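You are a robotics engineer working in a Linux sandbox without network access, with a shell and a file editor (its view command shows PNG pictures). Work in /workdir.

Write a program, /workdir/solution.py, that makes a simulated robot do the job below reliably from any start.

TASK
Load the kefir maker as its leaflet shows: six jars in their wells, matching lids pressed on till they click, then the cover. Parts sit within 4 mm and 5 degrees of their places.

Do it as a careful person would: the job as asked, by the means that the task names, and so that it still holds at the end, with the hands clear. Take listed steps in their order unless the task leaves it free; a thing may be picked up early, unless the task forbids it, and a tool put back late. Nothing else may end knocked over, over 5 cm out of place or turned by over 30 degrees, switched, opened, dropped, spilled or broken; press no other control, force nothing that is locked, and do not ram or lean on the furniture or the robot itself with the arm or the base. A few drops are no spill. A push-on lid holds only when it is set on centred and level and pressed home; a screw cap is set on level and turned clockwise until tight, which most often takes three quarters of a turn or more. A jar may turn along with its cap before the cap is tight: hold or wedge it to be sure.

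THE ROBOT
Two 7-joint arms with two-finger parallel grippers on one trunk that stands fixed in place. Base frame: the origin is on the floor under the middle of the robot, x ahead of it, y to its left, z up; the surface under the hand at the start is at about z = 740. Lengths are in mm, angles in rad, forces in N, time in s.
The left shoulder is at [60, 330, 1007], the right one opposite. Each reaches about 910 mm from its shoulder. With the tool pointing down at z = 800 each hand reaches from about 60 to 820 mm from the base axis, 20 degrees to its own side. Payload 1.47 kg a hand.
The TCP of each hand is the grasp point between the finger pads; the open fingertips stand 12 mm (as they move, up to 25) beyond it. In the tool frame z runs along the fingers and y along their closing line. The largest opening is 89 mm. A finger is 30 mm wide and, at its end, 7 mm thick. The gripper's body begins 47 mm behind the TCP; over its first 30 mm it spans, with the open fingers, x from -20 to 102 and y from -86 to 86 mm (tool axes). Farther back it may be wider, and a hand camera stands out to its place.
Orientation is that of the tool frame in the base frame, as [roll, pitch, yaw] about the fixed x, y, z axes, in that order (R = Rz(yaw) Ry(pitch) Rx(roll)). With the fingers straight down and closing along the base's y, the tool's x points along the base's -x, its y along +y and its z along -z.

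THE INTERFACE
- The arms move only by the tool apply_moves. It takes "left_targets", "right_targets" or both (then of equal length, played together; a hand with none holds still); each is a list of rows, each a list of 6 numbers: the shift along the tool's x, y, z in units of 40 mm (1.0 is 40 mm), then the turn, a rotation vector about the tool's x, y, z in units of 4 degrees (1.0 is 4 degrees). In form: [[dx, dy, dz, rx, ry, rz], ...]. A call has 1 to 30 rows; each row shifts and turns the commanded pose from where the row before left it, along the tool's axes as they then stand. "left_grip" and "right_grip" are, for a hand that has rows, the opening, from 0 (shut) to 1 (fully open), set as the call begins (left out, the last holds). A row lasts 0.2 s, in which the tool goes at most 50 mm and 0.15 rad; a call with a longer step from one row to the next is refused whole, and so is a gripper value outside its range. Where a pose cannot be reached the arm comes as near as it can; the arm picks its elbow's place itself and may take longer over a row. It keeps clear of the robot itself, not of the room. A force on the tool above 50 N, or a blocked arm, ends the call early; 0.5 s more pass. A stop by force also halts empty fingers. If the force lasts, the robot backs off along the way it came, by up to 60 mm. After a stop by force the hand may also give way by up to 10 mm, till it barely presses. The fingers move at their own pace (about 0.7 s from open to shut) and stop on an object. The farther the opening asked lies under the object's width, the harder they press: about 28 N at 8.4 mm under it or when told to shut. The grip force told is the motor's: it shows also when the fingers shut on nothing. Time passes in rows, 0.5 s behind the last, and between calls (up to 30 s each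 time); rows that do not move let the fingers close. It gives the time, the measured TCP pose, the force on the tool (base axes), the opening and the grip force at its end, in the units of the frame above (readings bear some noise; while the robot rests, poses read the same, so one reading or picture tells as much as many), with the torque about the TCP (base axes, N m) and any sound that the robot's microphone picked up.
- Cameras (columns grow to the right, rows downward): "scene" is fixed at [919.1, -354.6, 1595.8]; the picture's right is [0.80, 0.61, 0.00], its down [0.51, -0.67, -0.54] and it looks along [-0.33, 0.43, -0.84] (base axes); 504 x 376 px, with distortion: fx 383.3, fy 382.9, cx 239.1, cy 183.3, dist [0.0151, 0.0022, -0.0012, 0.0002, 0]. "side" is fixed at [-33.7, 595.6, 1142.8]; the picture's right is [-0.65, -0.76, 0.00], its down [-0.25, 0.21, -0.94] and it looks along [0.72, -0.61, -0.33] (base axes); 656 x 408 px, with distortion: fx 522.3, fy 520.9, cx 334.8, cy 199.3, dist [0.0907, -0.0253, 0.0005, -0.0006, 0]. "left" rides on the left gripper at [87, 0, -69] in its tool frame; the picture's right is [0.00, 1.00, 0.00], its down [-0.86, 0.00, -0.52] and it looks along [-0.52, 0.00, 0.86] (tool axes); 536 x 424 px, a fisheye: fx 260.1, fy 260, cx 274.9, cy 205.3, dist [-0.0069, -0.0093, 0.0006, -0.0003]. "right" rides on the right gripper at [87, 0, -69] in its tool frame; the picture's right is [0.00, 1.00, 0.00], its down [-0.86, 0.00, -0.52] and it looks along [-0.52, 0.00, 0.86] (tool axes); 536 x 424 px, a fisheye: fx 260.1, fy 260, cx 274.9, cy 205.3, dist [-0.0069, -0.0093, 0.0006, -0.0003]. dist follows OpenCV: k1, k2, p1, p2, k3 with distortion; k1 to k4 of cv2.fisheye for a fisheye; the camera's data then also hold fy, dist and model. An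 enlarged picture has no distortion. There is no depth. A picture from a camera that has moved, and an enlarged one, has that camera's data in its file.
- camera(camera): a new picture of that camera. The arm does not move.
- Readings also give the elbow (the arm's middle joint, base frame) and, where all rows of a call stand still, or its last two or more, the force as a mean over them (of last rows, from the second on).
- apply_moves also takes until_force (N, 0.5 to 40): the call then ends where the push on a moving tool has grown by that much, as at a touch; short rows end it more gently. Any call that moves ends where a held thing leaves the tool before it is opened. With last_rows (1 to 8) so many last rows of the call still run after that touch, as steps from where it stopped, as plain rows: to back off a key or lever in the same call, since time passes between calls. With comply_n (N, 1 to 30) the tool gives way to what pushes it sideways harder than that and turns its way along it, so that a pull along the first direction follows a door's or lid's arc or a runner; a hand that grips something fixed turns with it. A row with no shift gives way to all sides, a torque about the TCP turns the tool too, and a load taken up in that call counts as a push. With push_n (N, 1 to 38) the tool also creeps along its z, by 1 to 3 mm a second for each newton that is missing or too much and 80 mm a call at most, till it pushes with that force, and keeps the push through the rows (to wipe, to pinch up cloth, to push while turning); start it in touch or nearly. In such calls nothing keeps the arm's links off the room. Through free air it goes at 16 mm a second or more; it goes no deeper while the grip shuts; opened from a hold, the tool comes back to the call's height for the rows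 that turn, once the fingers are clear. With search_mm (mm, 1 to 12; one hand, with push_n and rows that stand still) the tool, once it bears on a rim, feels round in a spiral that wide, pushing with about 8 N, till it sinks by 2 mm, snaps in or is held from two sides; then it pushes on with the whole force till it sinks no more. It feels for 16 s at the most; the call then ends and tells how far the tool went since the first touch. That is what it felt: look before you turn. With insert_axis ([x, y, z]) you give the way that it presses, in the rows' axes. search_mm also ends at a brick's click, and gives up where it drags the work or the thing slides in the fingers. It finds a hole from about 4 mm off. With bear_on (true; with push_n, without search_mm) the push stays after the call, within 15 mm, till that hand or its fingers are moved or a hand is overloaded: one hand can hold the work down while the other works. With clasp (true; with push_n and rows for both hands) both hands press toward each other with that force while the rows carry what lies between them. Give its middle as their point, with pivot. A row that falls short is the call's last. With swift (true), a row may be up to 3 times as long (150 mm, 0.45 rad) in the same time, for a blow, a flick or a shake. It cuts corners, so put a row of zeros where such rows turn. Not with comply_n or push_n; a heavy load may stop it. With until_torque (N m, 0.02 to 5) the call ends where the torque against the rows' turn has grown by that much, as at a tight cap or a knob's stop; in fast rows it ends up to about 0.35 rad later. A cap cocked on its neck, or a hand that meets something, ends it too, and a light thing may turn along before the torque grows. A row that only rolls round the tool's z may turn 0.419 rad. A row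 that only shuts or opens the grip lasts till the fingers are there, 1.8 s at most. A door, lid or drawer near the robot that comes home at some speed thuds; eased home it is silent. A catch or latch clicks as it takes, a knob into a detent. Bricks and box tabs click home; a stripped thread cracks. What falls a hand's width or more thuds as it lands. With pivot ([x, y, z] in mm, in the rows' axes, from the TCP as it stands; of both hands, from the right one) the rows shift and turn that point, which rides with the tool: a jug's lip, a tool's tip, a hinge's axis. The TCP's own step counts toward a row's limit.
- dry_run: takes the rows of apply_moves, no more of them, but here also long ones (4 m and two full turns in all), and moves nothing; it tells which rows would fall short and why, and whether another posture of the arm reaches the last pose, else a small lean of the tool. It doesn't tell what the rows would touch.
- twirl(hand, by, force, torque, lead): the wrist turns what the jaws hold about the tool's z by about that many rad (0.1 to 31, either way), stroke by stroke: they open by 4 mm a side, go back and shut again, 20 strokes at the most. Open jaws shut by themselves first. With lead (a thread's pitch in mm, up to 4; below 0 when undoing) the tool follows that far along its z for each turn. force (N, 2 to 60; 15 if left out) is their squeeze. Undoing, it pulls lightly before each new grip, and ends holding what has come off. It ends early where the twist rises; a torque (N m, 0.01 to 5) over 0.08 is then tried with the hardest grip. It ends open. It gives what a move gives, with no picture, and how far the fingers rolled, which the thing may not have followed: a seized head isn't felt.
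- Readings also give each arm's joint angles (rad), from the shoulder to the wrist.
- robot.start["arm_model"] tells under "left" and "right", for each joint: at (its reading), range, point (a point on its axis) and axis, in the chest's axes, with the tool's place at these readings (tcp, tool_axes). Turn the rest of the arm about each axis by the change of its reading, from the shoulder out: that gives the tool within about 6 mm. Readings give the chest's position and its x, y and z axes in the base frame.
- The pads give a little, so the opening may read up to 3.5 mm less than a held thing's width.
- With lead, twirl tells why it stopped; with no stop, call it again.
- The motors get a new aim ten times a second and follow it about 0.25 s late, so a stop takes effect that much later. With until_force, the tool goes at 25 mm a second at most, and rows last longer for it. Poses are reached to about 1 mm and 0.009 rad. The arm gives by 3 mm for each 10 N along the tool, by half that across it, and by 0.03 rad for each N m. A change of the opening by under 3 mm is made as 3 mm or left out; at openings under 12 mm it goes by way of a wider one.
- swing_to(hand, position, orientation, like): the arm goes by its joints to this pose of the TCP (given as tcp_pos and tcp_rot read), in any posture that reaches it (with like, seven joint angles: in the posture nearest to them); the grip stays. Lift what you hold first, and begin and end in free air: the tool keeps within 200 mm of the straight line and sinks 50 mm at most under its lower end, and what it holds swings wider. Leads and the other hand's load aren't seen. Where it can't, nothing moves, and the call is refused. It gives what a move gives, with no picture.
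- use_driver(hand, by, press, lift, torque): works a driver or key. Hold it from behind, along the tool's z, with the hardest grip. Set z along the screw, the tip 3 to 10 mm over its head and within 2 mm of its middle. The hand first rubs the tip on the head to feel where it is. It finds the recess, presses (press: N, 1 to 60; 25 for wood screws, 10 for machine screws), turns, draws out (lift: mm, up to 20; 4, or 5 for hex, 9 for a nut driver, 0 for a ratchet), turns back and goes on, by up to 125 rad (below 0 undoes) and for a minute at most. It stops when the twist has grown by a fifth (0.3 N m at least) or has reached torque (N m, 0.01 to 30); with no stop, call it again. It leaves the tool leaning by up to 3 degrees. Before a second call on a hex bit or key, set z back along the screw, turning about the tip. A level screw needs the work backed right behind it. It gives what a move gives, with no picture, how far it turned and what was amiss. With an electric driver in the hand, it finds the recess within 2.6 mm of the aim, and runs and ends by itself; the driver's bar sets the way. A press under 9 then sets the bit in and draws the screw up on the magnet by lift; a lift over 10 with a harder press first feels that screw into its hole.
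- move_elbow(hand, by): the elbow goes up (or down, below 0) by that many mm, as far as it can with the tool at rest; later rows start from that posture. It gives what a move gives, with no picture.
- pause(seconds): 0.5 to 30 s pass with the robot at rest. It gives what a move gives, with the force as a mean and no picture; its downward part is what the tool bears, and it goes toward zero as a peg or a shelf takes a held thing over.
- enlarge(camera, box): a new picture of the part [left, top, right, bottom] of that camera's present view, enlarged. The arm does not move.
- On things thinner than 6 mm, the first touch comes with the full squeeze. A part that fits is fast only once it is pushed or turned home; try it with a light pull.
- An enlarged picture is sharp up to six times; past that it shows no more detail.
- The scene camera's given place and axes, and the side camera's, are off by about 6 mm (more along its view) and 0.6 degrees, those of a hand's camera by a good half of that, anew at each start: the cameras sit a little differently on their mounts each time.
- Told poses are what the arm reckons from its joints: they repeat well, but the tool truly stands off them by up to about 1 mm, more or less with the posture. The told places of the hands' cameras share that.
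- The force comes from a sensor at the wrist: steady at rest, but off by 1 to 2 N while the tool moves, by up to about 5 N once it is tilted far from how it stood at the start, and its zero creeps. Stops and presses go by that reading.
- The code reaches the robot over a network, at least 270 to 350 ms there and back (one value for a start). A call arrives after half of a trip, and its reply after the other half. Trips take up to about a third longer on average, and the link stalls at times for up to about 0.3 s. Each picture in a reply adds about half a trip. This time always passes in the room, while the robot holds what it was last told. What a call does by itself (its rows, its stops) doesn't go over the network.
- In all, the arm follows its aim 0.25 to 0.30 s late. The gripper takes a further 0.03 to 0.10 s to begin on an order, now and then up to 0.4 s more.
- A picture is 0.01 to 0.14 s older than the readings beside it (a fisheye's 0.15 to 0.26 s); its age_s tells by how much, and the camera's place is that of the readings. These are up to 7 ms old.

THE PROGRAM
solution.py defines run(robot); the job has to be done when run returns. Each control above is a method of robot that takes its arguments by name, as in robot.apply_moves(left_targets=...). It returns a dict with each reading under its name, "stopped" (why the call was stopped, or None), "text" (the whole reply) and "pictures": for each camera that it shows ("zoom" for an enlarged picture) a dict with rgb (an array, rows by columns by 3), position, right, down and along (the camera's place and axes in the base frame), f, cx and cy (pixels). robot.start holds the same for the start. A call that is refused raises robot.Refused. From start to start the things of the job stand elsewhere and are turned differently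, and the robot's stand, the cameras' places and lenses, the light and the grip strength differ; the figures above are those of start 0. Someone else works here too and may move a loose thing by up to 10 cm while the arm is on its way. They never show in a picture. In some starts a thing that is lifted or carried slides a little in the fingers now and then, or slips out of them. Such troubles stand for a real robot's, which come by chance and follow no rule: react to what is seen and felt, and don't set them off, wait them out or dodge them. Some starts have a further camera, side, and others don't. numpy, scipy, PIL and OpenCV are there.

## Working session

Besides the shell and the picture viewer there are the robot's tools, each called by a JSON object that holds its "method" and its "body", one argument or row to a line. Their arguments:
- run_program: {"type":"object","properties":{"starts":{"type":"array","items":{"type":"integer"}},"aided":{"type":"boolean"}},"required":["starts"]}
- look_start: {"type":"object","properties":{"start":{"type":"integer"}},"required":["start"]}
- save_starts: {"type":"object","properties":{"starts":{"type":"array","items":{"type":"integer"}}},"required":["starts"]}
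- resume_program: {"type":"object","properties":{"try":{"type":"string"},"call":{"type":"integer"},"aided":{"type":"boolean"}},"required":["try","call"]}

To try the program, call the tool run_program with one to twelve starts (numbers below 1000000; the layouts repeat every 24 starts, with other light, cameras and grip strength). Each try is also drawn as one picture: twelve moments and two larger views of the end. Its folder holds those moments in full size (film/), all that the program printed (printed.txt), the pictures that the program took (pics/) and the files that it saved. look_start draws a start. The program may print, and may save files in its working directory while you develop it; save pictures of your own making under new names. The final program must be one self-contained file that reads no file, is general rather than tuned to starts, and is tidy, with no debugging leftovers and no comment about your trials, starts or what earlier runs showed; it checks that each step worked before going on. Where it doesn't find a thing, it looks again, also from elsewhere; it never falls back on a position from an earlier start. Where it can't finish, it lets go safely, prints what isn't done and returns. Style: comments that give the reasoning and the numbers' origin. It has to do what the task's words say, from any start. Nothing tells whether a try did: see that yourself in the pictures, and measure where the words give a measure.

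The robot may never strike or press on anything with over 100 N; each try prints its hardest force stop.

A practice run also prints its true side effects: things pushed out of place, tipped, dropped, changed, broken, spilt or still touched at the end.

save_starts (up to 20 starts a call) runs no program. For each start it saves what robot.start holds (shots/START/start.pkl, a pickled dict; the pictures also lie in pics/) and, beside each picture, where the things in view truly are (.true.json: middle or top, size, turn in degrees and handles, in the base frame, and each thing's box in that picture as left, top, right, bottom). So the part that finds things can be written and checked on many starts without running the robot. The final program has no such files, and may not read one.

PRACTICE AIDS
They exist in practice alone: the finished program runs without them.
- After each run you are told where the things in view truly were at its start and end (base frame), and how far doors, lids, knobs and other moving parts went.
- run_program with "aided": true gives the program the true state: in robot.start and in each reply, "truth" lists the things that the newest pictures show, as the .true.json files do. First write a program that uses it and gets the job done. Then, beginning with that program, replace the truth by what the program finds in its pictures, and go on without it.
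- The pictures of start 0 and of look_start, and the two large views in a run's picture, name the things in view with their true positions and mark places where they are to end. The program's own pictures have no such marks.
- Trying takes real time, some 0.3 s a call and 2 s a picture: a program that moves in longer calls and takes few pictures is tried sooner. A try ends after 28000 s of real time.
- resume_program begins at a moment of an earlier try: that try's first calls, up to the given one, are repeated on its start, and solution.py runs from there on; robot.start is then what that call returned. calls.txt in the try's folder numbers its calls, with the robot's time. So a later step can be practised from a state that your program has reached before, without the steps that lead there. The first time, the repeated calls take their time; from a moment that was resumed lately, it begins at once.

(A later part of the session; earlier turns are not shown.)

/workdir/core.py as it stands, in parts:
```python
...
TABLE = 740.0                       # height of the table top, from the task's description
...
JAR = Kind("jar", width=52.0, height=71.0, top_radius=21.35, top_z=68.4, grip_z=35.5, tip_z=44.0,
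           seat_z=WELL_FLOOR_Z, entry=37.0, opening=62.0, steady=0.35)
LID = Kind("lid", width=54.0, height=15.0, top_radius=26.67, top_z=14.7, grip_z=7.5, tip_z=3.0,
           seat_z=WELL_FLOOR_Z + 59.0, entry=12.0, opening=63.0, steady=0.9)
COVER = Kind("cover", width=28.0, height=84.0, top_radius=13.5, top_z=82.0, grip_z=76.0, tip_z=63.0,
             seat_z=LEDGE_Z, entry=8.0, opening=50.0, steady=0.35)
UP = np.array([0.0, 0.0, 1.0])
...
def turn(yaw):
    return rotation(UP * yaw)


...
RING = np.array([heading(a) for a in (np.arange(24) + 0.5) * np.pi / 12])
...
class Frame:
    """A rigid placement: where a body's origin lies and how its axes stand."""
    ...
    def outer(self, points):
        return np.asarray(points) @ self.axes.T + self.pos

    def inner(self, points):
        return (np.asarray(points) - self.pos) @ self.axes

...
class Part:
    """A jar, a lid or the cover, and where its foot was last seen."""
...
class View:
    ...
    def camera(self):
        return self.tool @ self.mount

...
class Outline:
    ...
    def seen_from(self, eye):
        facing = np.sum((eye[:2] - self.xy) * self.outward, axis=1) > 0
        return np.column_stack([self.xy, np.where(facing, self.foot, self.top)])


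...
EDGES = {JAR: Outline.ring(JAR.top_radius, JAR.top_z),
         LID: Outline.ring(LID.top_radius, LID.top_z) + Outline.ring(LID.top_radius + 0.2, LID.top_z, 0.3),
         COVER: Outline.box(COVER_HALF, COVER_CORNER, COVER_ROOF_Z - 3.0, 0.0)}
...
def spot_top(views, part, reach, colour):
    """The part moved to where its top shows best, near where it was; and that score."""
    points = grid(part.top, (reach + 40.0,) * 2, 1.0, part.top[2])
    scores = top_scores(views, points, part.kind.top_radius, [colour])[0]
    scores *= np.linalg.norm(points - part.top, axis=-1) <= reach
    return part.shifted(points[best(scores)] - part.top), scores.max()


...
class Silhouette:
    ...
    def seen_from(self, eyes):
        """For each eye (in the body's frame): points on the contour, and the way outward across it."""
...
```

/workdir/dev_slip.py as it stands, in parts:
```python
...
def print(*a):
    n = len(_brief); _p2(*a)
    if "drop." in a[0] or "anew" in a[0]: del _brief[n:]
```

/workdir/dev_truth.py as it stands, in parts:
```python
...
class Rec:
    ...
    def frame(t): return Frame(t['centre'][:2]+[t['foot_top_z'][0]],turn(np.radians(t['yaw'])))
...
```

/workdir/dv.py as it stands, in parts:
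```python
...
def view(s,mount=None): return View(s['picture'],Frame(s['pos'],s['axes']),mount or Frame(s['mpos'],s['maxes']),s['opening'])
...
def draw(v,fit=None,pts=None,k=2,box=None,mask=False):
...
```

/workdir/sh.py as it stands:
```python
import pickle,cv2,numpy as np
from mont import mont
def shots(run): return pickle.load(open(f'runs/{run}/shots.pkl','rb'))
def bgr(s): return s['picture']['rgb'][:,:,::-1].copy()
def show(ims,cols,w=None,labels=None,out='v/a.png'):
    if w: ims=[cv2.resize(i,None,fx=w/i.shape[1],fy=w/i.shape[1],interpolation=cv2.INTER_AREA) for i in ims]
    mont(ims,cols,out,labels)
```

{"method": "run_program", "body": {
  "starts": [56,57,58,59,60,61,62,63,64,65,66,67]
}}

```text
start 56: the program ran to its end; ended at 575 s after 274 calls; force stops 0; side effects: none; picture: runs/026_start56/film.png
truly, at the start (base frame, mm): kefir maker middle [535.0, -24.0, 767.0], turned -92.0 degrees; kefir maker cover middle [740.0, 205.0, 782.0], turned -90.0 degrees; cherry kefir jar middle [840.0, -276.0, 775.0], turned 69.0 degrees; cherry kefir jar middle [718.0, -243.0, 775.0], turned -57.0 degrees; plain kefir jar middle [557.0, -265.0, 775.0], turned -99.0 degrees; plain kefir jar middle [796.0, -151.0, 775.0], turned -9.0 degrees; apricot kefir jar middle [760.0, -55.0, 775.0], turned 47.0 degrees; apricot kefir jar middle [688.0, 38.0, 775.0], turned 94.0 degrees; kefir jar lid middle [343.0, 265.0, 747.0], turned 155.0 degrees; kefir jar lid middle [497.0, 254.0, 747.0], turned 88.0 degrees; kefir jar lid middle [460.0, 163.0, 747.0], turned 153.0 degrees; kefir jar lid middle [575.0, 315.0, 747.0], turned 99.0 degrees; kefir jar lid middle [596.0, 239.0, 747.0], turned -90.0 degrees; kefir jar lid middle [605.0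, 158.0, 747.0], turned 95.0 degrees; corner post middle [460.0, -362.0, 797.0], turned -90.0 degrees; corner post middle [460.0, -404.0, 797.0], turned -90.0 degrees
truly, at the end (base frame, mm): kefir maker middle [535.0, -24.0, 767.0], turned -92.0 degrees; kefir maker cover middle [535.0, -25.0, 829.0], turned -92.0 degrees; cherry kefir jar middle [503.0, 50.0, 793.0], turned 70.0 degrees; cherry kefir jar middle [573.0, 46.0, 793.0], turned -58.0 degrees; plain kefir jar middle [499.0, -23.0, 793.0], turned -99.0 degrees; plain kefir jar middle [571.0, -25.0, 793.0], turned 13.0 degrees; apricot kefir jar middle [569.0, -97.0, 793.0], turned 63.0 degrees; apricot kefir jar middle [498.0, -95.0, 793.0], turned 94.0 degrees; kefir jar lid middle [503.0, 50.0, 825.0], turned 154.0 degrees; kefir jar lid middle [573.0, 46.0, 825.0], turned 88.0 degrees; kefir jar lid middle [499.0, -23.0, 825.0], turned 146.0 degrees; kefir jar lid middle [571.0, -25.0, 826.0], turned 98.0 degrees; kefir jar lid middle [498.0, -95.0, 825.0], turned -98.0 degrees; kefir jar lid middle [569.0, -97.0, 825.0], turned 80.0 degrees; corner post middle [460.0, -446.0, 797.0], turned -90.0 degrees; corner post middle [460.0, -488.0, 797.0], turned -90.0 degrees
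574:The kefir maker is loaded and covered. | elbow 1131

start 57: the program ran to its end; ended at 602 s after 276 calls; force stops 0; side effects: none; picture: runs/026_start57/film.png
truly, at the start (base frame, mm): kefir maker middle [540.0, -21.0, 767.0], turned -90.0 degrees; kefir maker cover middle [740.0, 205.0, 782.0], turned -90.0 degrees; cherry kefir jar middle [543.0, -211.0, 775.0], turned 0.0 degrees; cherry kefir jar middle [875.0, -238.0, 775.0], turned 28.0 degrees; plain kefir jar middle [453.0, -250.0, 775.0], turned -99.0 degrees; plain kefir jar middle [686.0, -189.0, 775.0], turned 28.0 degrees; apricot kefir jar middle [796.0, 0.0, 775.0], turned -86.0 degrees; apricot kefir jar middle [726.0, -280.0, 775.0], turned -83.0 degrees; kefir jar lid middle [427.0, 190.0, 747.0], turned 175.0 degrees; kefir jar lid middle [432.0, 291.0, 747.0], turned -98.0 degrees; kefir jar lid middle [400.0, 67.0, 747.0], turned 96.0 degrees; kefir jar lid middle [570.0, 319.0, 747.0], turned -176.0 degrees; kefir jar lid middle [510.0, 196.0, 747.0], turned 97.0 degrees; kefir jar lid middle [593.0, 178.0, 747.0], turned -96.0 degrees; planter base middle [530.0, -630.0, 766.0], turned -90.0 degrees; corner post middle [460.0, -488.0, 797.0], turned -90.0 degrees
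truly, at the end (base frame, mm): kefir maker middle [540.0, -21.0, 767.0], turned -90.0 degrees; kefir maker cover middle [541.0, -23.0, 829.0], turned -90.0 degrees; cherry kefir jar middle [577.0, 51.0, 793.0], turned 1.0 degrees; cherry kefir jar middle [504.0, 52.0, 793.0], turned 28.0 degrees; plain kefir jar middle [575.0, -22.0, 793.0], turned -99.0 degrees; plain kefir jar middle [503.0, -22.0, 793.0], turned 24.0 degrees; apricot kefir jar middle [575.0, -95.0, 793.0], turned 41.0 degrees; apricot kefir jar middle [503.0, -93.0, 793.0], turned -82.0 degrees; kefir jar lid middle [504.0, 52.0, 825.0], turned 176.0 degrees; kefir jar lid middle [577.0, 51.0, 825.0], turned -98.0 degrees; kefir jar lid middle [575.0, -22.0, 825.0], turned 96.0 degrees; kefir jar lid middle [503.0, -22.0, 825.0], turned -175.0 degrees; kefir jar lid middle [503.0, -93.0, 825.0], turned 96.0 degrees; kefir jar lid middle [576.0, -95.0, 826.0], turned -113.0 degrees; corner post middle [460.0, -446.0, 797.0], turned -90.0 degrees; corner post middle [460.0, -488.0, 797.0], turned -90.0 degrees
601:The kefir maker is loaded and covered. | elbow 1075

start 58: the program ran to its end; ended at 703 s after 332 calls; force stops 0; side effects: none; picture: runs/026_start58/film.png
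truly, at the start (base frame, mm): kefir maker middle [506.0, -55.0, 767.0], turned -92.0 degrees; kefir maker cover middle [740.0, 155.0, 782.0], turned -90.0 degrees; cherry kefir jar middle [733.0, -134.0, 775.0], turned -109.0 degrees; cherry kefir jar middle [591.0, -313.0, 775.0], turned -90.0 degrees; plain kefir jar middle [347.0, -248.0, 775.0], turned 151.0 degrees; plain kefir jar middle [603.0, -226.0, 775.0], turned -96.0 degrees; apricot kefir jar middle [789.0, -52.0, 775.0], turned 166.0 degrees; apricot kefir jar middle [878.0, -282.0, 775.0], turned -159.0 degrees; kefir jar lid middle [553.0, 140.0, 747.0], turned 97.0 degrees; kefir jar lid middle [455.0, 260.0, 747.0], turned 173.0 degrees; kefir jar lid middle [497.0, -272.0, 747.0], turned 166.0 degrees; kefir jar lid middle [589.0, 244.0, 747.0], turned 86.0 degrees; kefir jar lid middle [430.0, 137.0, 747.0], turned 4.0 degrees; kefir jar lid middle [654.0, -35.0, 747.0], turned -113.0 degrees; corner post middle [460.0, -412.0, 797.0], turned -90.0 degrees; corner post middle [460.0, -454.0, 797.0], turned -90.0 degrees
truly, at the end (base frame, mm): kefir maker middle [506.0, -55.0, 767.0], turned -92.0 degrees; kefir maker cover middle [507.0, -56.0, 829.0], turned -92.0 degrees; cherry kefir jar middle [472.0, 18.0, 793.0], turned -109.0 degrees; cherry kefir jar middle [545.0, 16.0, 793.0], turned -91.0 degrees; plain kefir jar middle [470.0, -54.0, 793.0], turned 151.0 degrees; plain kefir jar middle [542.0, -56.0, 793.0], turned -96.0 degrees; apricot kefir jar middle [468.0, -126.0, 793.0], turned -164.0 degrees; apricot kefir jar middle [539.0, -129.0, 793.0], turned -38.0 degrees; kefir jar lid middle [545.0, 16.0, 825.0], turned 97.0 degrees; kefir jar lid middle [472.0, 18.0,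 825.0], turned 174.0 degrees; kefir jar lid middle [542.0, -56.0, 825.0], turned 166.0 degrees; kefir jar lid middle [470.0, -54.0, 825.0], turned 88.0 degrees; kefir jar lid middle [468.0, -126.0, 825.0], turned 2.0 degrees; kefir jar lid middle [539.0, -129.0, 825.0], turned -166.0 degrees; corner post middle [460.0, -454.0, 797.0], turned -90.0 degrees; corner post middle [460.0, -412.0, 797.0], turned -90.0 degrees
274:held thing left tool; commanded pose is now  | 543:yellow lid is not between fingers. | 703:The kefir maker is loaded and covered. | elbow 1071

start 59: the program ran to its end; ended at 606 s after 278 calls; force stops 0; side effects: none; picture: runs/026_start59/film.png
truly, at the start (base frame, mm): kefir maker middle [502.0, 35.0, 767.0], turned -6.0 degrees; kefir maker cover middle [738.0, 278.0, 782.0], turned -89.0 degrees; cherry kefir jar middle [759.0, -140.0, 775.0], turned 126.0 degrees; cherry kefir jar middle [516.0, -144.0, 775.0], turned 20.0 degrees; plain kefir jar middle [652.0, -208.0, 775.0], turned 29.0 degrees; plain kefir jar middle [713.0, 49.0, 775.0], turned -179.0 degrees; apricot kefir jar middle [390.0, -142.0, 775.0], turned 166.0 degrees; apricot kefir jar middle [795.0, -278.0, 775.0], turned 102.0 degrees; kefir jar lid middle [610.0, 278.0, 747.0], turned 90.0 degrees; kefir jar lid middle [385.0, 250.0, 747.0], turned 65.0 degrees; kefir jar lid middle [557.0, 207.0, 747.0], turned -3.0 degrees; kefir jar lid middle [545.0, 377.0, 747.0], turned -109.0 degrees; kefir jar lid middle [422.0, 355.0, 747.0], turned 54.0 degrees; kefir jar lid middle [471.0, 271.0, 747.0], turned -93.0 degrees; corner post middle [460.0, -312.0, 797.0], turned -90.0 degrees; corner post middle [460.0, -354.0, 797.0],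 turned -90.0 degrees
truly, at the end (base frame, mm): kefir maker middle [502.0, 35.0, 767.0], turned -6.0 degrees; kefir maker cover middle [504.0, 35.0, 829.0], turned 174.0 degrees; cherry kefir jar middle [435.0, 79.0, 793.0], turned 126.0 degrees; cherry kefir jar middle [427.0, 7.0, 793.0], turned 20.0 degrees; plain kefir jar middle [499.0, 0.0, 793.0], turned 29.0 degrees; plain kefir jar middle [506.0, 71.0, 793.0], turned 160.0 degrees; apricot kefir jar middle [570.0, -8.0, 793.0], turned 166.0 degrees; apricot kefir jar middle [577.0, 64.0, 793.0], turned 133.0 degrees; kefir jar lid middle [435.0, 79.0, 825.0], turned 52.0 degrees; kefir jar lid middle [427.0, 7.0, 825.0], turned 66.0 degrees; kefir jar lid middle [499.0, 0.0, 825.0], turned -4.0 degrees; kefir jar lid middle [506.0, 71.0, 825.0], turned -109.0 degrees; kefir jar lid middle [577.0, 64.0, 825.0], turned 54.0 degrees; kefir jar lid middle [570.0, -8.0, 825.0], turned -93.0 degrees; corner post middle [460.0, -438.0, 797.0], turned -90.0 degrees; corner post middle [460.0, -396.0, 797.0], turned -90.0 degrees
606:The kefir maker is loaded and covered. | elbow 1116

start 60: the program ran to its end; ended at 581 s after 275 calls; force stops 0; side effects: none; picture: runs/026_start60/film.png
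truly, at the start (base frame, mm): kefir maker middle [591.0, -59.0, 767.0], turned -89.0 degrees; kefir maker cover middle [788.0, 154.0, 782.0], turned -89.0 degrees; cherry kefir jar middle [701.0, -301.0, 775.0], turned 17.0 degrees; cherry kefir jar middle [814.0, -265.0, 775.0], turned 63.0 degrees; plain kefir jar middle [611.0, -315.0, 775.0], turned -94.0 degrees; plain kefir jar middle [750.0, -182.0, 775.0], turned 166.0 degrees; apricot kefir jar middle [596.0, -238.0, 775.0], turned 9.0 degrees; apricot kefir jar middle [474.0, -331.0, 775.0], turned -8.0 degrees; kefir jar lid middle [572.0, 156.0, 747.0], turned 101.0 degrees; kefir jar lid middle [433.0, 110.0, 747.0], turned 51.0 degrees; kefir jar lid middle [748.0, -71.0, 747.0], turned -87.0 degrees; kefir jar lid middle [655.0, 189.0, 747.0], turned 82.0 degrees; kefir jar lid middle [503.0, 243.0, 747.0], turned 0.0 degrees; kefir jar lid middle [652.0, 112.0, 747.0], turned 90.0 degrees; corner post middle [510.0, -412.0, 797.0], turned -90.0 degrees; corner post middle [510.0, -454.0, 797.0], turned -90.0 degrees
truly, at the end (base frame, mm): kefir maker middle [591.0, -59.0, 767.0], turned -89.0 degrees; kefir maker cover middle [593.0, -60.0, 829.0], turned -89.0 degrees; cherry kefir jar middle [626.0, 14.0, 793.0], turned 17.0 degrees; cherry kefir jar middle [554.0, 12.0, 793.0], turned 63.0 degrees; plain kefir jar middle [556.0, -61.0, 793.0], turned -94.0 degrees; plain kefir jar middle [628.0, -59.0, 793.0], turned -164.0 degrees; apricot kefir jar middle [557.0, -132.0, 793.0], turned 8.0 degrees; apricot kefir jar middle [630.0, -131.0, 793.0], turned -31.0 degrees; kefir jar lid middle [626.0, 14.0, 825.0], turned 100.0 degrees; kefir jar lid middle [554.0, 12.0, 825.0], turned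 51.0 degrees; kefir jar lid middle [628.0, -59.0, 825.0], turned -72.0 degrees; kefir jar lid middle [556.0, -61.0, 825.0], turned 97.0 degrees; kefir jar lid middle [557.0, -132.0, 825.0], turned 0.0 degrees; kefir jar lid middle [630.0, -131.0, 825.0], turned 97.0 degrees; corner post middle [510.0, -454.0, 797.0], turned -90.0 degrees; corner post middle [510.0, -412.0, 797.0], turned -90.0 degrees
580:The kefir maker is loaded and covered. | elbow 1131

start 61: the program ran to its end; ended at 741 s after 331 calls; force stops 0; side effects: none; picture: runs/026_start61/film.png
truly, at the start (base frame, mm): kefir maker middle [528.0, -59.0, 767.0], turned -93.0 degrees; kefir maker cover middle [740.0, 155.0, 782.0], turned -90.0 degrees; cherry kefir jar middle [777.0, -198.0, 775.0], turned 83.0 degrees; cherry kefir jar middle [857.0, -298.0, 775.0], turned 127.0 degrees; plain kefir jar middle [387.0, -242.0, 775.0], turned 104.0 degrees; plain kefir jar middle [722.0, -281.0, 775.0], turned 91.0 degrees; apricot kefir jar middle [545.0, -243.0, 775.0], turned -83.0 degrees; apricot kefir jar middle [649.0, -243.0, 775.0], turned 79.0 degrees; kefir jar lid middle [598.0, 208.0, 747.0], turned 92.0 degrees; kefir jar lid middle [585.0, 308.0, 747.0], turned -161.0 degrees; kefir jar lid middle [723.0, -37.0, 747.0], turned 36.0 degrees; kefir jar lid middle [463.0, 176.0, 747.0], turned 164.0 degrees; kefir jar lid middle [370.0, 184.0, 747.0], turned -173.0 degrees; kefir jar lid middle [580.0, 128.0, 747.0], turned 76.0 degrees; corner post middle [460.0, -412.0, 797.0], turned -90.0 degrees; corner post middle [460.0, -454.0, 797.0], turned -90.0 degrees
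truly, at the end (base frame, mm): kefir maker middle [528.0, -59.0, 767.0], turned -93.0 degrees; kefir maker cover middle [529.0, -59.0, 829.0], turned -93.0 degrees; cherry kefir jar middle [568.0, 12.0, 793.0], turned 83.0 degrees; cherry kefir jar middle [497.0, 15.0, 793.0], turned 127.0 degrees; plain kefir jar middle [493.0, -57.0, 793.0], turned 103.0 degrees; plain kefir jar middle [564.0, -60.0, 793.0], turned 114.0 degrees; apricot kefir jar middle [489.0, -129.0, 793.0], turned -90.0 degrees; apricot kefir jar middle [562.0, -132.0, 793.0], turned 79.0 degrees; kefir jar lid middle [569.0, 13.0, 826.0], turned 92.0 degrees; kefir jar lid middle [497.0, 15.0, 825.0], turned -161.0 degrees; kefir jar lid middle [564.0, -60.0, 825.0], turned 44.0 degrees; kefir jar lid middle [493.0, -57.0, 825.0], turned 164.0 degrees; kefir jar lid middle [489.0, -129.0, 825.0], turned -174.0 degrees; kefir jar lid middle [562.0, -132.0, 825.0], turned 76.0 degrees; corner post middle [460.0, -454.0, 797.0], turned -90.0 degrees; corner post middle [460.0, -412.0, 797.0], turned -90.0 degrees
251:yellow jar is not between fingers. | 314:yellow jar is not between fingers. | 740:The kefir maker is loaded and covered. | elbow 1105

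start 62: the program ran to its end; ended at 699 s after 322 calls; force stops 0; side effects: none; picture: runs/026_start62/film.png
truly, at the start (base frame, mm): kefir maker middle [405.0, -66.0, 767.0], turned -3.0 degrees; kefir maker cover middle [740.0, 155.0, 782.0], turned -90.0 degrees; cherry kefir jar middle [651.0, -141.0, 775.0], turned -21.0 degrees; cherry kefir jar middle [774.0, -216.0, 775.0], turned 30.0 degrees; plain kefir jar middle [316.0, -307.0, 775.0], turned -56.0 degrees; plain kefir jar middle [636.0, -233.0, 775.0], turned -118.0 degrees; apricot kefir jar middle [768.0, -16.0, 775.0], turned 148.0 degrees; apricot kefir jar middle [593.0, -27.0, 775.0], turned -3.0 degrees; kefir jar lid middle [607.0, 182.0, 747.0], turned -134.0 degrees; kefir jar lid middle [518.0, 210.0, 747.0], turned 98.0 degrees; kefir jar lid middle [455.0, 107.0, 747.0], turned 161.0 degrees; kefir jar lid middle [602.0, 268.0, 747.0], turned 90.0 degrees; kefir jar lid middle [317.0, 186.0, 747.0], turned -134.0 degrees; kefir jar lid middle [588.0, 82.0, 747.0], turned 89.0 degrees; corner post middle [460.0, -412.0, 797.0], turned -90.0 degrees; corner post middle [460.0, -454.0, 797.0], turned -90.0 degrees
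truly, at the end (base frame, mm): kefir maker middle [405.0, -67.0, 767.0], turned -3.0 degrees; kefir maker cover middle [407.0, -67.0, 829.0], turned 177.0 degrees; cherry kefir jar middle [335.0, -27.0, 793.0], turned 3.0 degrees; cherry kefir jar middle [331.0, -100.0, 793.0], turned 71.0 degrees; plain kefir jar middle [406.0, -31.0, 793.0], turned -57.0 degrees; plain kefir jar middle [403.0, -103.0, 793.0], turned -118.0 degrees; apricot kefir jar middle [480.0, -34.0, 793.0], turned 59.0 degrees; apricot kefir jar middle [475.0, -107.0, 793.0], turned -3.0 degrees; kefir jar lid middle [331.0, -100.0, 825.0], turned 92.0 degrees; kefir jar lid middle [335.0, -27.0, 825.0], turned 175.0 degrees; kefir jar lid middle [406.0, -31.0, 825.0], turned 161.0 degrees; kefir jar lid middle [403.0, -103.0, 825.0], turned 90.0 degrees; kefir jar lid middle [475.0, -107.0, 825.0], turned -134.0 degrees; kefir jar lid middle [480.0, -34.0, 825.0], turned 82.0 degrees; corner post middle [460.0, -454.0, 797.0], turned -90.0 degrees; corner post middle [460.0, -412.0, 797.0], turned -90.0 degrees
106:pink jar is not where it was. | 653:cover doesn't sit right. | 699:The kefir maker is loaded and covered. | elbow 1120

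start 63: the program ran to its end; ended at 656 s after 304 calls; force stops 0; side effects: none; picture: runs/026_start63/film.png
truly, at the start (base frame, mm): kefir maker middle [538.0, 6.0, 767.0], turned -81.0 degrees; kefir maker cover middle [737.0, 289.0, 782.0], turned 87.0 degrees; cherry kefir jar middle [742.0, -168.0, 775.0], turned 31.0 degrees; cherry kefir jar middle [353.0, -117.0, 775.0], turned 177.0 degrees; plain kefir jar middle [430.0, -196.0, 775.0], turned -14.0 degrees; plain kefir jar middle [698.0, -15.0, 775.0], turned -54.0 degrees; apricot kefir jar middle [630.0, -208.0, 775.0], turned 149.0 degrees; apricot kefir jar middle [748.0, -347.0, 775.0], turned 176.0 degrees; kefir jar lid middle [704.0, 74.0, 747.0], turned -90.0 degrees; kefir jar lid middle [528.0, 284.0, 747.0], turned 94.0 degrees; kefir jar lid middle [559.0, 199.0, 747.0], turned 161.0 degrees; kefir jar lid middle [600.0, 317.0, 747.0], turned 89.0 degrees; kefir jar lid middle [332.0, 192.0, 747.0], turned 68.0 degrees; kefir jar lid middle [787.0, 100.0, 747.0], turned 70.0 degrees; corner post middle [460.0, -362.0, 797.0], turned -90.0 degrees; corner post middle [460.0, -404.0, 797.0], turned -90.0 degrees
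truly, at the end (base frame, mm): kefir maker middle [538.0, 6.0, 767.0], turned -81.0 degrees; kefir maker cover middle [539.0, 4.0, 829.0], turned 99.0 degrees; cherry kefir jar middle [491.0, 72.0, 793.0], turned 30.0 degrees; cherry kefir jar middle [563.0, 83.0, 793.0], turned 177.0 degrees; plain kefir jar middle [502.0, 0.0, 793.0], turned -19.0 degrees; plain kefir jar middle [573.0, 11.0, 793.0], turned -31.0 degrees; apricot kefir jar middle [513.0, -71.0, 793.0], turned 149.0 degrees; apricot kefir jar middle [585.0, -60.0, 793.0], turned -177.0 degrees; kefir jar lid middle [563.0, 83.0, 825.0], turned -90.0 degrees; kefir jar lid middle [491.0, 72.0, 825.0], turned 71.0 degrees; kefir jar lid middle [573.0, 11.0, 825.0], turned -176.0 degrees; kefir jar lid middle [502.0, 0.0, 825.0], turned 74.0 degrees; kefir jar lid middle [585.0, -60.0, 825.0], turned 67.0 degrees; kefir jar lid middle [513.0, -71.0, 825.0], turned 99.0 degrees; corner post middle [460.0, -446.0, 797.0], turned -90.0 degrees; corner post middle [460.0, -488.0, 797.0], turned -90.0 degrees
150:held thing left tool; commanded pose is now  | 656:The kefir maker is loaded and covered. | elbow 1088

start 64: the program ran to its end; ended at 596 s after 283 calls; force stops 0; side effects: none; picture: runs/026_start64/film.png
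truly, at the start (base frame, mm): kefir maker middle [455.0, -115.0, 767.0], turned 143.0 degrees; kefir maker cover middle [739.0, 150.0, 782.0], turned -95.0 degrees; cherry kefir jar middle [757.0, -343.0, 775.0], turned -93.0 degrees; cherry kefir jar middle [782.0, -128.0, 775.0], turned -158.0 degrees; plain kefir jar middle [617.0, -343.0, 775.0], turned 175.0 degrees; plain kefir jar middle [771.0, -216.0, 775.0], turned 11.0 degrees; apricot kefir jar middle [681.0, -198.0, 775.0], turned 171.0 degrees; apricot kefir jar middle [476.0, -330.0, 775.0], turned -47.0 degrees; kefir jar lid middle [602.0, 190.0, 747.0], turned 90.0 degrees; kefir jar lid middle [523.0, 245.0, 747.0], turned 94.0 degrees; kefir jar lid middle [423.0, 85.0, 747.0], turned 75.0 degrees; kefir jar lid middle [602.0, 262.0, 747.0], turned 92.0 degrees; kefir jar lid middle [326.0, 162.0, 747.0], turned -31.0 degrees; kefir jar lid middle [662.0, -76.0, 747.0], turned 19.0 degrees; corner post middle [460.0, -412.0, 797.0], turned -90.0 degrees; corner post middle [460.0, -454.0, 797.0], turned -90.0 degrees
truly, at the end (base frame, mm): kefir maker middle [455.0, -115.0, 767.0], turned 143.0 degrees; kefir maker cover middle [456.0, -115.0, 829.0], turned -37.0 degrees; cherry kefir jar middle [490.0, -188.0, 793.0], turned -93.0 degrees; cherry kefir jar middle [534.0, -130.0, 793.0], turned -158.0 degrees; plain kefir jar middle [433.0, -144.0, 793.0], turned 115.0 degrees; plain kefir jar middle [477.0, -85.0, 793.0], turned -42.0 degrees; apricot kefir jar middle [419.0, -42.0, 793.0], turned 171.0 degrees; apricot kefir jar middle [377.0, -100.0, 793.0], turned -47.0 degrees; kefir jar lid middle [490.0, -188.0, 825.0], turned 52.0 degrees; kefir jar lid middle [535.0, -131.0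, 826.0], turned 94.0 degrees; kefir jar lid middle [433.0, -144.0, 825.0], turned 52.0 degrees; kefir jar lid middle [477.0, -85.0, 825.0], turned 91.0 degrees; kefir jar lid middle [377.0, -100.0, 825.0], turned -32.0 degrees; kefir jar lid middle [419.0, -42.0, 825.0], turned 20.0 degrees; corner post middle [460.0, -454.0, 797.0], turned -90.0 degrees; corner post middle [460.0, -412.0, 797.0], turned -90.0 degrees
595:The kefir maker is loaded and covered. | elbow 1152

start 65: the program ran to its end; ended at 595 s after 276 calls; force stops 0; side effects: none; picture: runs/026_start65/film.png
truly, at the start (base frame, mm): kefir maker middle [440.0, -115.0, 767.0], turned -177.0 degrees; kefir maker cover middle [730.0, 186.0, 782.0], turned -89.0 degrees; cherry kefir jar middle [775.0, -120.0, 775.0], turned 155.0 degrees; cherry kefir jar middle [459.0, -256.0, 775.0], turned -9.0 degrees; plain kefir jar middle [668.0, -21.0, 775.0], turned 94.0 degrees; plain kefir jar middle [743.0, -272.0, 775.0], turned 161.0 degrees; apricot kefir jar middle [688.0, -149.0, 775.0], turned 63.0 degrees; apricot kefir jar middle [602.0, -262.0, 775.0], turned -97.0 degrees; kefir jar lid middle [591.0, 235.0, 747.0], turned 66.0 degrees; kefir jar lid middle [483.0, 334.0, 747.0], turned 74.0 degrees; kefir jar lid middle [491.0, 37.0, 747.0], turned -174.0 degrees; kefir jar lid middle [582.0, 318.0, 747.0], turned 86.0 degrees; kefir jar lid middle [462.0, 182.0, 747.0], turned -82.0 degrees; kefir jar lid middle [575.0, 63.0, 747.0], turned 32.0 degrees; corner post middle [460.0, -362.0, 797.0], turned -90.0 degrees; corner post middle [460.0, -404.0, 797.0], turned -90.0 degrees
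truly, at the end (base frame, mm): kefir maker middle [440.0, -115.0, 767.0], turned -177.0 degrees; kefir maker cover middle [440.0, -117.0, 829.0], turned -177.0 degrees; cherry kefir jar middle [509.0, -75.0, 793.0], turned -167.0 degrees; cherry kefir jar middle [514.0, -147.0, 793.0], turned -9.0 degrees; plain kefir jar middle [439.0, -78.0, 793.0], turned 89.0 degrees; plain kefir jar middle [441.0, -152.0, 793.0], turned 161.0 degrees; apricot kefir jar middle [369.0, -155.0, 793.0], turned 63.0 degrees; apricot kefir jar middle [365.0, -83.0, 793.0], turned -101.0 degrees; kefir jar lid middle [509.0, -75.0, 825.0], turned 43.0 degrees; kefir jar lid middle [514.0, -147.0, 825.0], turned 74.0 degrees; kefir jar lid middle [439.0, -79.0, 826.0], turned -174.0 degrees; kefir jar lid middle [441.0, -152.0, 825.0], turned 88.0 degrees; kefir jar lid middle [365.0, -83.0, 825.0], turned -87.0 degrees; kefir jar lid middle [369.0, -155.0, 825.0], turned 31.0 degrees; corner post middle [460.0, -446.0, 797.0], turned -90.0 degrees; corner post middle [460.0, -488.0, 797.0], turned -90.0 degrees
594:The kefir maker is loaded and covered. | elbow 1133

start 66: the program ran to its end; ended at 651 s after 303 calls; force stops 0; side effects: none; picture: runs/026_start66/film.png
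truly, at the start (base frame, mm): kefir maker middle [550.0, -110.0, 767.0], turned -90.0 degrees; kefir maker cover middle [740.0, 105.0, 782.0], turned -90.0 degrees; cherry kefir jar middle [556.0, -287.0, 775.0], turned -175.0 degrees; cherry kefir jar middle [633.0, -340.0, 775.0], turned -74.0 degrees; plain kefir jar middle [455.0, -392.0, 775.0], turned 169.0 degrees; plain kefir jar middle [742.0, -309.0, 775.0], turned 20.0 degrees; apricot kefir jar middle [337.0, -214.0, 775.0], turned -96.0 degrees; apricot kefir jar middle [788.0, -125.0, 775.0], turned -175.0 degrees; kefir jar lid middle [732.0, -205.0, 747.0], turned 166.0 degrees; kefir jar lid middle [480.0, 208.0, 747.0], turned -14.0 degrees; kefir jar lid middle [518.0, 65.0, 747.0], turned 101.0 degrees; kefir jar lid middle [590.0, 198.0, 747.0], turned 99.0 degrees; kefir jar lid middle [608.0, 116.0, 747.0], turned 160.0 degrees; kefir jar lid middle [329.0, 23.0, 747.0], turned 130.0 degrees; corner post middle [460.0, -462.0, 797.0], turned -90.0 degrees; corner post middle [460.0, -504.0, 797.0], turned -90.0 degrees
truly, at the end (base frame, mm): kefir maker middle [550.0, -110.0, 767.0], turned -90.0 degrees; kefir maker cover middle [552.0, -110.0, 829.0], turned -90.0 degrees; cherry kefir jar middle [515.0, -37.0, 793.0], turned -175.0 degrees; cherry kefir jar middle [587.0, -37.0, 793.0], turned -75.0 degrees; plain kefir jar middle [515.0, -109.0, 793.0], turned 169.0 degrees; plain kefir jar middle [587.0, -109.0, 793.0], turned 13.0 degrees; apricot kefir jar middle [515.0, -182.0, 793.0], turned -96.0 degrees; apricot kefir jar middle [587.0, -183.0, 793.0], turned -114.0 degrees; kefir jar lid middle [515.0, -37.0, 825.0], turned 166.0 degrees; kefir jar lid middle [587.0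, -37.0, 825.0], turned -13.0 degrees; kefir jar lid middle [515.0, -109.0, 825.0], turned 87.0 degrees; kefir jar lid middle [587.0, -109.0, 825.0], turned 99.0 degrees; kefir jar lid middle [587.0, -183.0, 825.0], turned 140.0 degrees; kefir jar lid middle [515.0, -182.0, 825.0], turned 115.0 degrees; corner post middle [460.0, -462.0, 797.0], turned -90.0 degrees; corner post middle [460.0, -504.0, 797.0], turned -90.0 degrees
276:yellow jar is not where it was. | 650:The kefir maker is loaded and covered. | elbow 1115

start 67: the program ran to its end; ended at 631 s after 306 calls; force stops 0; side effects: none; picture: runs/026_start67/film.png
truly, at the start (base frame, mm): kefir maker middle [529.0, -12.0, 767.0], turned -84.0 degrees; kefir maker cover middle [743.0, 182.0, 782.0], turned -91.0 degrees; cherry kefir jar middle [584.0, -220.0, 775.0], turned -174.0 degrees; cherry kefir jar middle [379.0, -163.0, 775.0], turned -153.0 degrees; plain kefir jar middle [763.0, -208.0, 775.0], turned -1.0 degrees; plain kefir jar middle [715.0, -90.0, 775.0], turned -41.0 degrees; apricot kefir jar middle [425.0, -257.0, 775.0], turned -173.0 degrees; apricot kefir jar middle [770.0, -294.0, 775.0], turned -11.0 degrees; kefir jar lid middle [673.0, 8.0, 747.0], turned 171.0 degrees; kefir jar lid middle [358.0, 302.0, 747.0], turned -75.0 degrees; kefir jar lid middle [510.0, 179.0, 747.0], turned 98.0 degrees; kefir jar lid middle [596.0, 317.0, 747.0], turned 84.0 degrees; kefir jar lid middle [596.0, 188.0, 747.0], turned 39.0 degrees; kefir jar lid middle [301.0, 117.0, 747.0], turned -24.0 degrees; corner post middle [460.0, -362.0, 797.0], turned -90.0 degrees; corner post middle [460.0, -404.0, 797.0], turned -90.0 degrees
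truly, at the end (base frame, mm): kefir maker middle [530.0, -12.0, 767.0], turned -84.0 degrees; kefir maker cover middle [529.0, -13.0, 829.0], turned -84.0 degrees; cherry kefir jar middle [486.0, 56.0, 793.0], turned -174.0 degrees; cherry kefir jar middle [558.0, 62.0, 793.0], turned -153.0 degrees; plain kefir jar middle [566.0, -10.0, 793.0], turned 51.0 degrees; plain kefir jar middle [493.0, -16.0, 793.0], turned -18.0 degrees; apricot kefir jar middle [501.0, -88.0, 793.0], turned -173.0 degrees; apricot kefir jar middle [572.0, -81.0, 793.0], turned 34.0 degrees; kefir jar lid middle [486.0, 56.0, 825.0], turned 178.0 degrees; kefir jar lid middle [558.0, 62.0, 825.0], turned -76.0 degrees; kefir jar lid middle [493.0, -16.0, 825.0], turned 98.0 degrees; kefir jar lid middle [566.0, -10.0, 825.0], turned 83.0 degrees; kefir jar lid middle [501.0, -88.0, 825.0], turned 32.0 degrees; kefir jar lid middle [572.0, -81.0, 825.0], turned -23.0 degrees; corner post middle [460.0, -446.0, 797.0], turned -90.0 degrees; corner post middle [460.0, -488.0, 797.0], turned -90.0 degrees
553:held thing left tool; commanded pose is now  | 631:The kefir maker is loaded and covered. | elbow 1122
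```

```bash
cd /workdir; cat lg.sh wh.py; for r in 026_start61 026_start58 026_start62; do echo == $r; grep -n -B7 "Looking again" runs/$r/log.txt | cut -c1-210; done
```

```text
#!/bin/sh
# lg.sh run from to
awk -v a=$2 -v b=$3 '$1>=a && $1<=b' runs/$1/log.txt | sed 's/stopped in row.*as much as was asked.*/TOUCH/; s/  */ /g; s/until_force/uf/' | cut -c1-${4:-220}
import pickle,sys,numpy as np
S=pickle.load(open('runs/%s/shots.pkl'%sys.argv[1],'rb'))
last={}
for i,s in enumerate(S):
    for t in s['truth'] or []:
        if sys.argv[2] in t['name']:
            k=(t['name'],tuple((np.array(t['centre'])/12).round()))
            if not any(n==t['name'] and np.linalg.norm(np.array(c)-t['centre'])<4 for n,c in last):
                last[(t['name'],tuple(t['centre']))]=1; print(i,'%.0f'%s['time'],s['tag'],t['name'],t['centre'],t.get('tilt'))
== 026_start61
88- 236.4 ** The white jar is in place.
89- 243.6 choose  => plan 2 right yellow jar[ 546. -244.  740.] P[ 546.  -244.   806.5]/45/0 -> yellow jar[ 488.7 -129.1  758. ] P[ 488.7 -129.1  824.5]/45/0
90- 247.6 shot 30 pick
91- 247.6 measure [yellow jar[ 546. -244.  740.], 12.00] => yellow jar[ 545.9 -243.6  740. ]
92- 251.8     r {'until_force': 6.0} [ 545.3 -243.9  805.7] F [0.3, 0.0, 0.4] op 62.0 0.0  
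93- 251.8 shot 31 pick
94- 251.8 measure [yellow jar[ 545.9 -243.6  740. ], 5.00] => None
95: 251.8 ** Looking again, for the yellow jar is not between the fingers.
--
105- 290.2 find_parts [F[528.1 -58.7 740.1]/-93.0] => [white lid[722. -36. 740.], yellow jar[ 544. -244.  740.], yellow jar[ 650. -244.  740.], white lid[464. 178. 740.], pink lid[598. 208. 740.], yellow lid[58
106- 305.8 choose  => plan 2 right yellow jar[ 650. -244.  740.] P[ 650.  -244.   806.5]/45/0 -> yellow jar[ 488.4 -128.7  758.1] P[ 488.4 -128.7  824.6]/45/0
107- 309.9 shot 38 pick
108- 309.9 measure [yellow jar[ 650. -244.  740.], 12.00] => yellow jar[ 649.2 -243.8  740. ]
109- 314.2     r {'until_force': 6.0} [ 649.7 -244.2  806.1] F [0.1, -0.1, 0.5] op 62.0 0.1  
110- 314.2 shot 39 pick
111- 314.2 measure [yellow jar[ 649.2 -243.8  740. ], 5.00] => None
112: 314.2 ** Looking again, for the yellow jar is not between the fingers.
== 026_start58
109- 270.0 LOW ELBOW right [339.8, -407.8, 1073.1] [872.1, -285.7, 809.8] [-21.9  68.9  37.3  65.8  -9.3  15.3 -39.4]
110- 270.0     r {'until_force': 6.0} [ 872.1 -285.7  809.8] F [0.1, -0.3, 0.1] op 61.9 0.1  
111- 270.0 shot 35 pick
112- 270.0 measure [yellow jar[ 878.3 -282.7  740. ], 5.00] => yellow jar[ 878.7 -282.7  740. ]
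113- 272.2 LOW ELBOW right [339.1, -409.0, 1071.9] [872.5, -286.1, 810.2] [-22.2  69.2  37.8  65.8  -9.2  15.1 -39.8]
114- 272.2     r {'right_grip': 0.0} [ 872.5 -286.1  810.2] F [-0.2, -0.4, 2.3] op 51.1 27.9  
115- 274.3     r {} [ 868.3 -283.2  915.2] F [0.1, -0.5, 0.1] op 0.0 19.2  stopped in row 7 (right hand): the held thing left the tool; the commanded pose is now the measured one
116: 274.3 ** Looking again, for the right arm stopped: stopped in row 7 (right hand): the held thing left the tool; the commanded pose is now the measured one.
--
219- 525.1 ** The white lid is in place.
220- 532.3 choose  => plan 9 right yellow lid[430. 138. 740.] P[430.  138.  765.2]/45/0 -> yellow lid[ 467.5 -126.3  817. ] P[ 467.5 -126.3  842.2]/45/0
221- 537.6 shot 62 pick
222- 537.6 measure [yellow lid[430. 138. 740.], 12.00] => yellow lid[431.  137.6 740. ]
223- 543.5     r {'until_force': 6.0} [428.6 138.  766.3] F [-0.2, -0.2, -0.1] op 62.8 0.1  
224- 543.5 shot 63 pick
225- 543.5 measure [yellow lid[431.  137.6 740. ], 5.00] => None
226: 543.5 ** Looking again, for the yellow lid is not between the fingers.
== 026_start62
15-  90.7 label_side [F[404. -68. 740.]/177.0] => 1
16-  90.7 fit_maker [F[404. -68. 740.]/-3.0, 10.00] => F[404.6 -66.7 740.1]/-3.1
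17-  90.7 measure [cover[739.9 155.  740. ], 6.00] => cover[739.9 155.  740. ]
18-  90.7 find_parts [F[404.6 -66.7 740.1]/-3.1] => [white lid[454. 106. 740.], yellow jar[594. -28. 740.], white jar[ 636. -234.  740.], pink jar[ 650. -142.  740.], pink lid[606. 182. 740.], white lid[602. 27
19- 101.5 choose  => plan 3 right pink jar[ 650. -142.  740.] P[ 650.  -142.   806.5]/82/0 -> pink jar[334.6 -26.9 758.1] P[334.6 -26.9 824.6]/82/0
20- 106.3 shot 13 pick
21- 106.3 measure [pink jar[ 650. -142.  740.], 12.00] => None
22: 106.3 ** Looking again, for the pink jar is not where it was.
--
260- 644.2 fit_maker [F[404.8 -67.1 740. ]/-3.0, 6.00] => F[404.3 -67.1 740.2]/-3.1
261- 644.2 sight [cover[403.4 -69.1 843.4] lean 0.9] => cover[404.3 -67.1 787.2]
262- 648.1 insert P[406.  -64.  880.6]/-108/10
263- 650.3     l {'until_force': 6.0} [407.6 -64.7 876. ] F [0.3, -0.1, -0.2] op 27.6 27.6  stopped in row 7 (left hand): the force on the tool changed by as much as was asked; the commanded pose now lies on th
264- 650.3 inserted [ 1.6 -0.7 -4.6]
265- 653.8 shot 71 place
266- 653.8 measure [cover[404.3 -67.1 787.2], 6.00] => cover[407.4 -64.3 787.2]
267: 653.8 ** Looking again, for the cover doesn't sit right.
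```

```bash
cd /workdir; cat > e15.py <<'E'
from dv import *
ims=[];lab=[]
for run,n,K,xy in (('026_start61',31,JAR,(545.9,-243.6)),('026_start61',39,JAR,(649.2,-243.8)),('026_start58',63,LID,(431,137.6)),('026_start62',13,JAR,(650,-142))):
    s=shots(run)[n]; v=view(s); p=Part(K,'x',Frame([*xy,TABLE])); q,sc=spot_top([v],p,5.0 if n!=13 else 12,'any')
    print(run,n,q.top,sc)
    ims.append(draw(v,pts=p.frame.outer(RING*K.top_radius+UP*K.top_z),k=1.5,mask=True)); lab.append('%s %d'%(run,n))
s=shots('026_start62')[71]; v=view(s); 
for xy in ((404.3,-67.1),(407.4,-64.3)):
    p=Part(COVER,'x',Frame([*xy,787.2],turn(np.radians(-3.1)))); ims.append(draw(v,pts=p.frame.outer(EDGES[COVER].seen_from(p.frame.inner(v.camera.pos))),k=1.5)); lab.append(str(xy))
show(ims,3,w=640,labels=lab)
E
python3 e15.py
```

```text
026_start61 31 [ 545.9 -243.6  808.4] 0.39066815
026_start61 39 [ 650.2 -243.8  808.4] 0.39822608
026_start58 63 [428.  138.6 754.7] 0.052113548
026_start62 13 [ 644.  -140.   808.4] 0.14917064
```

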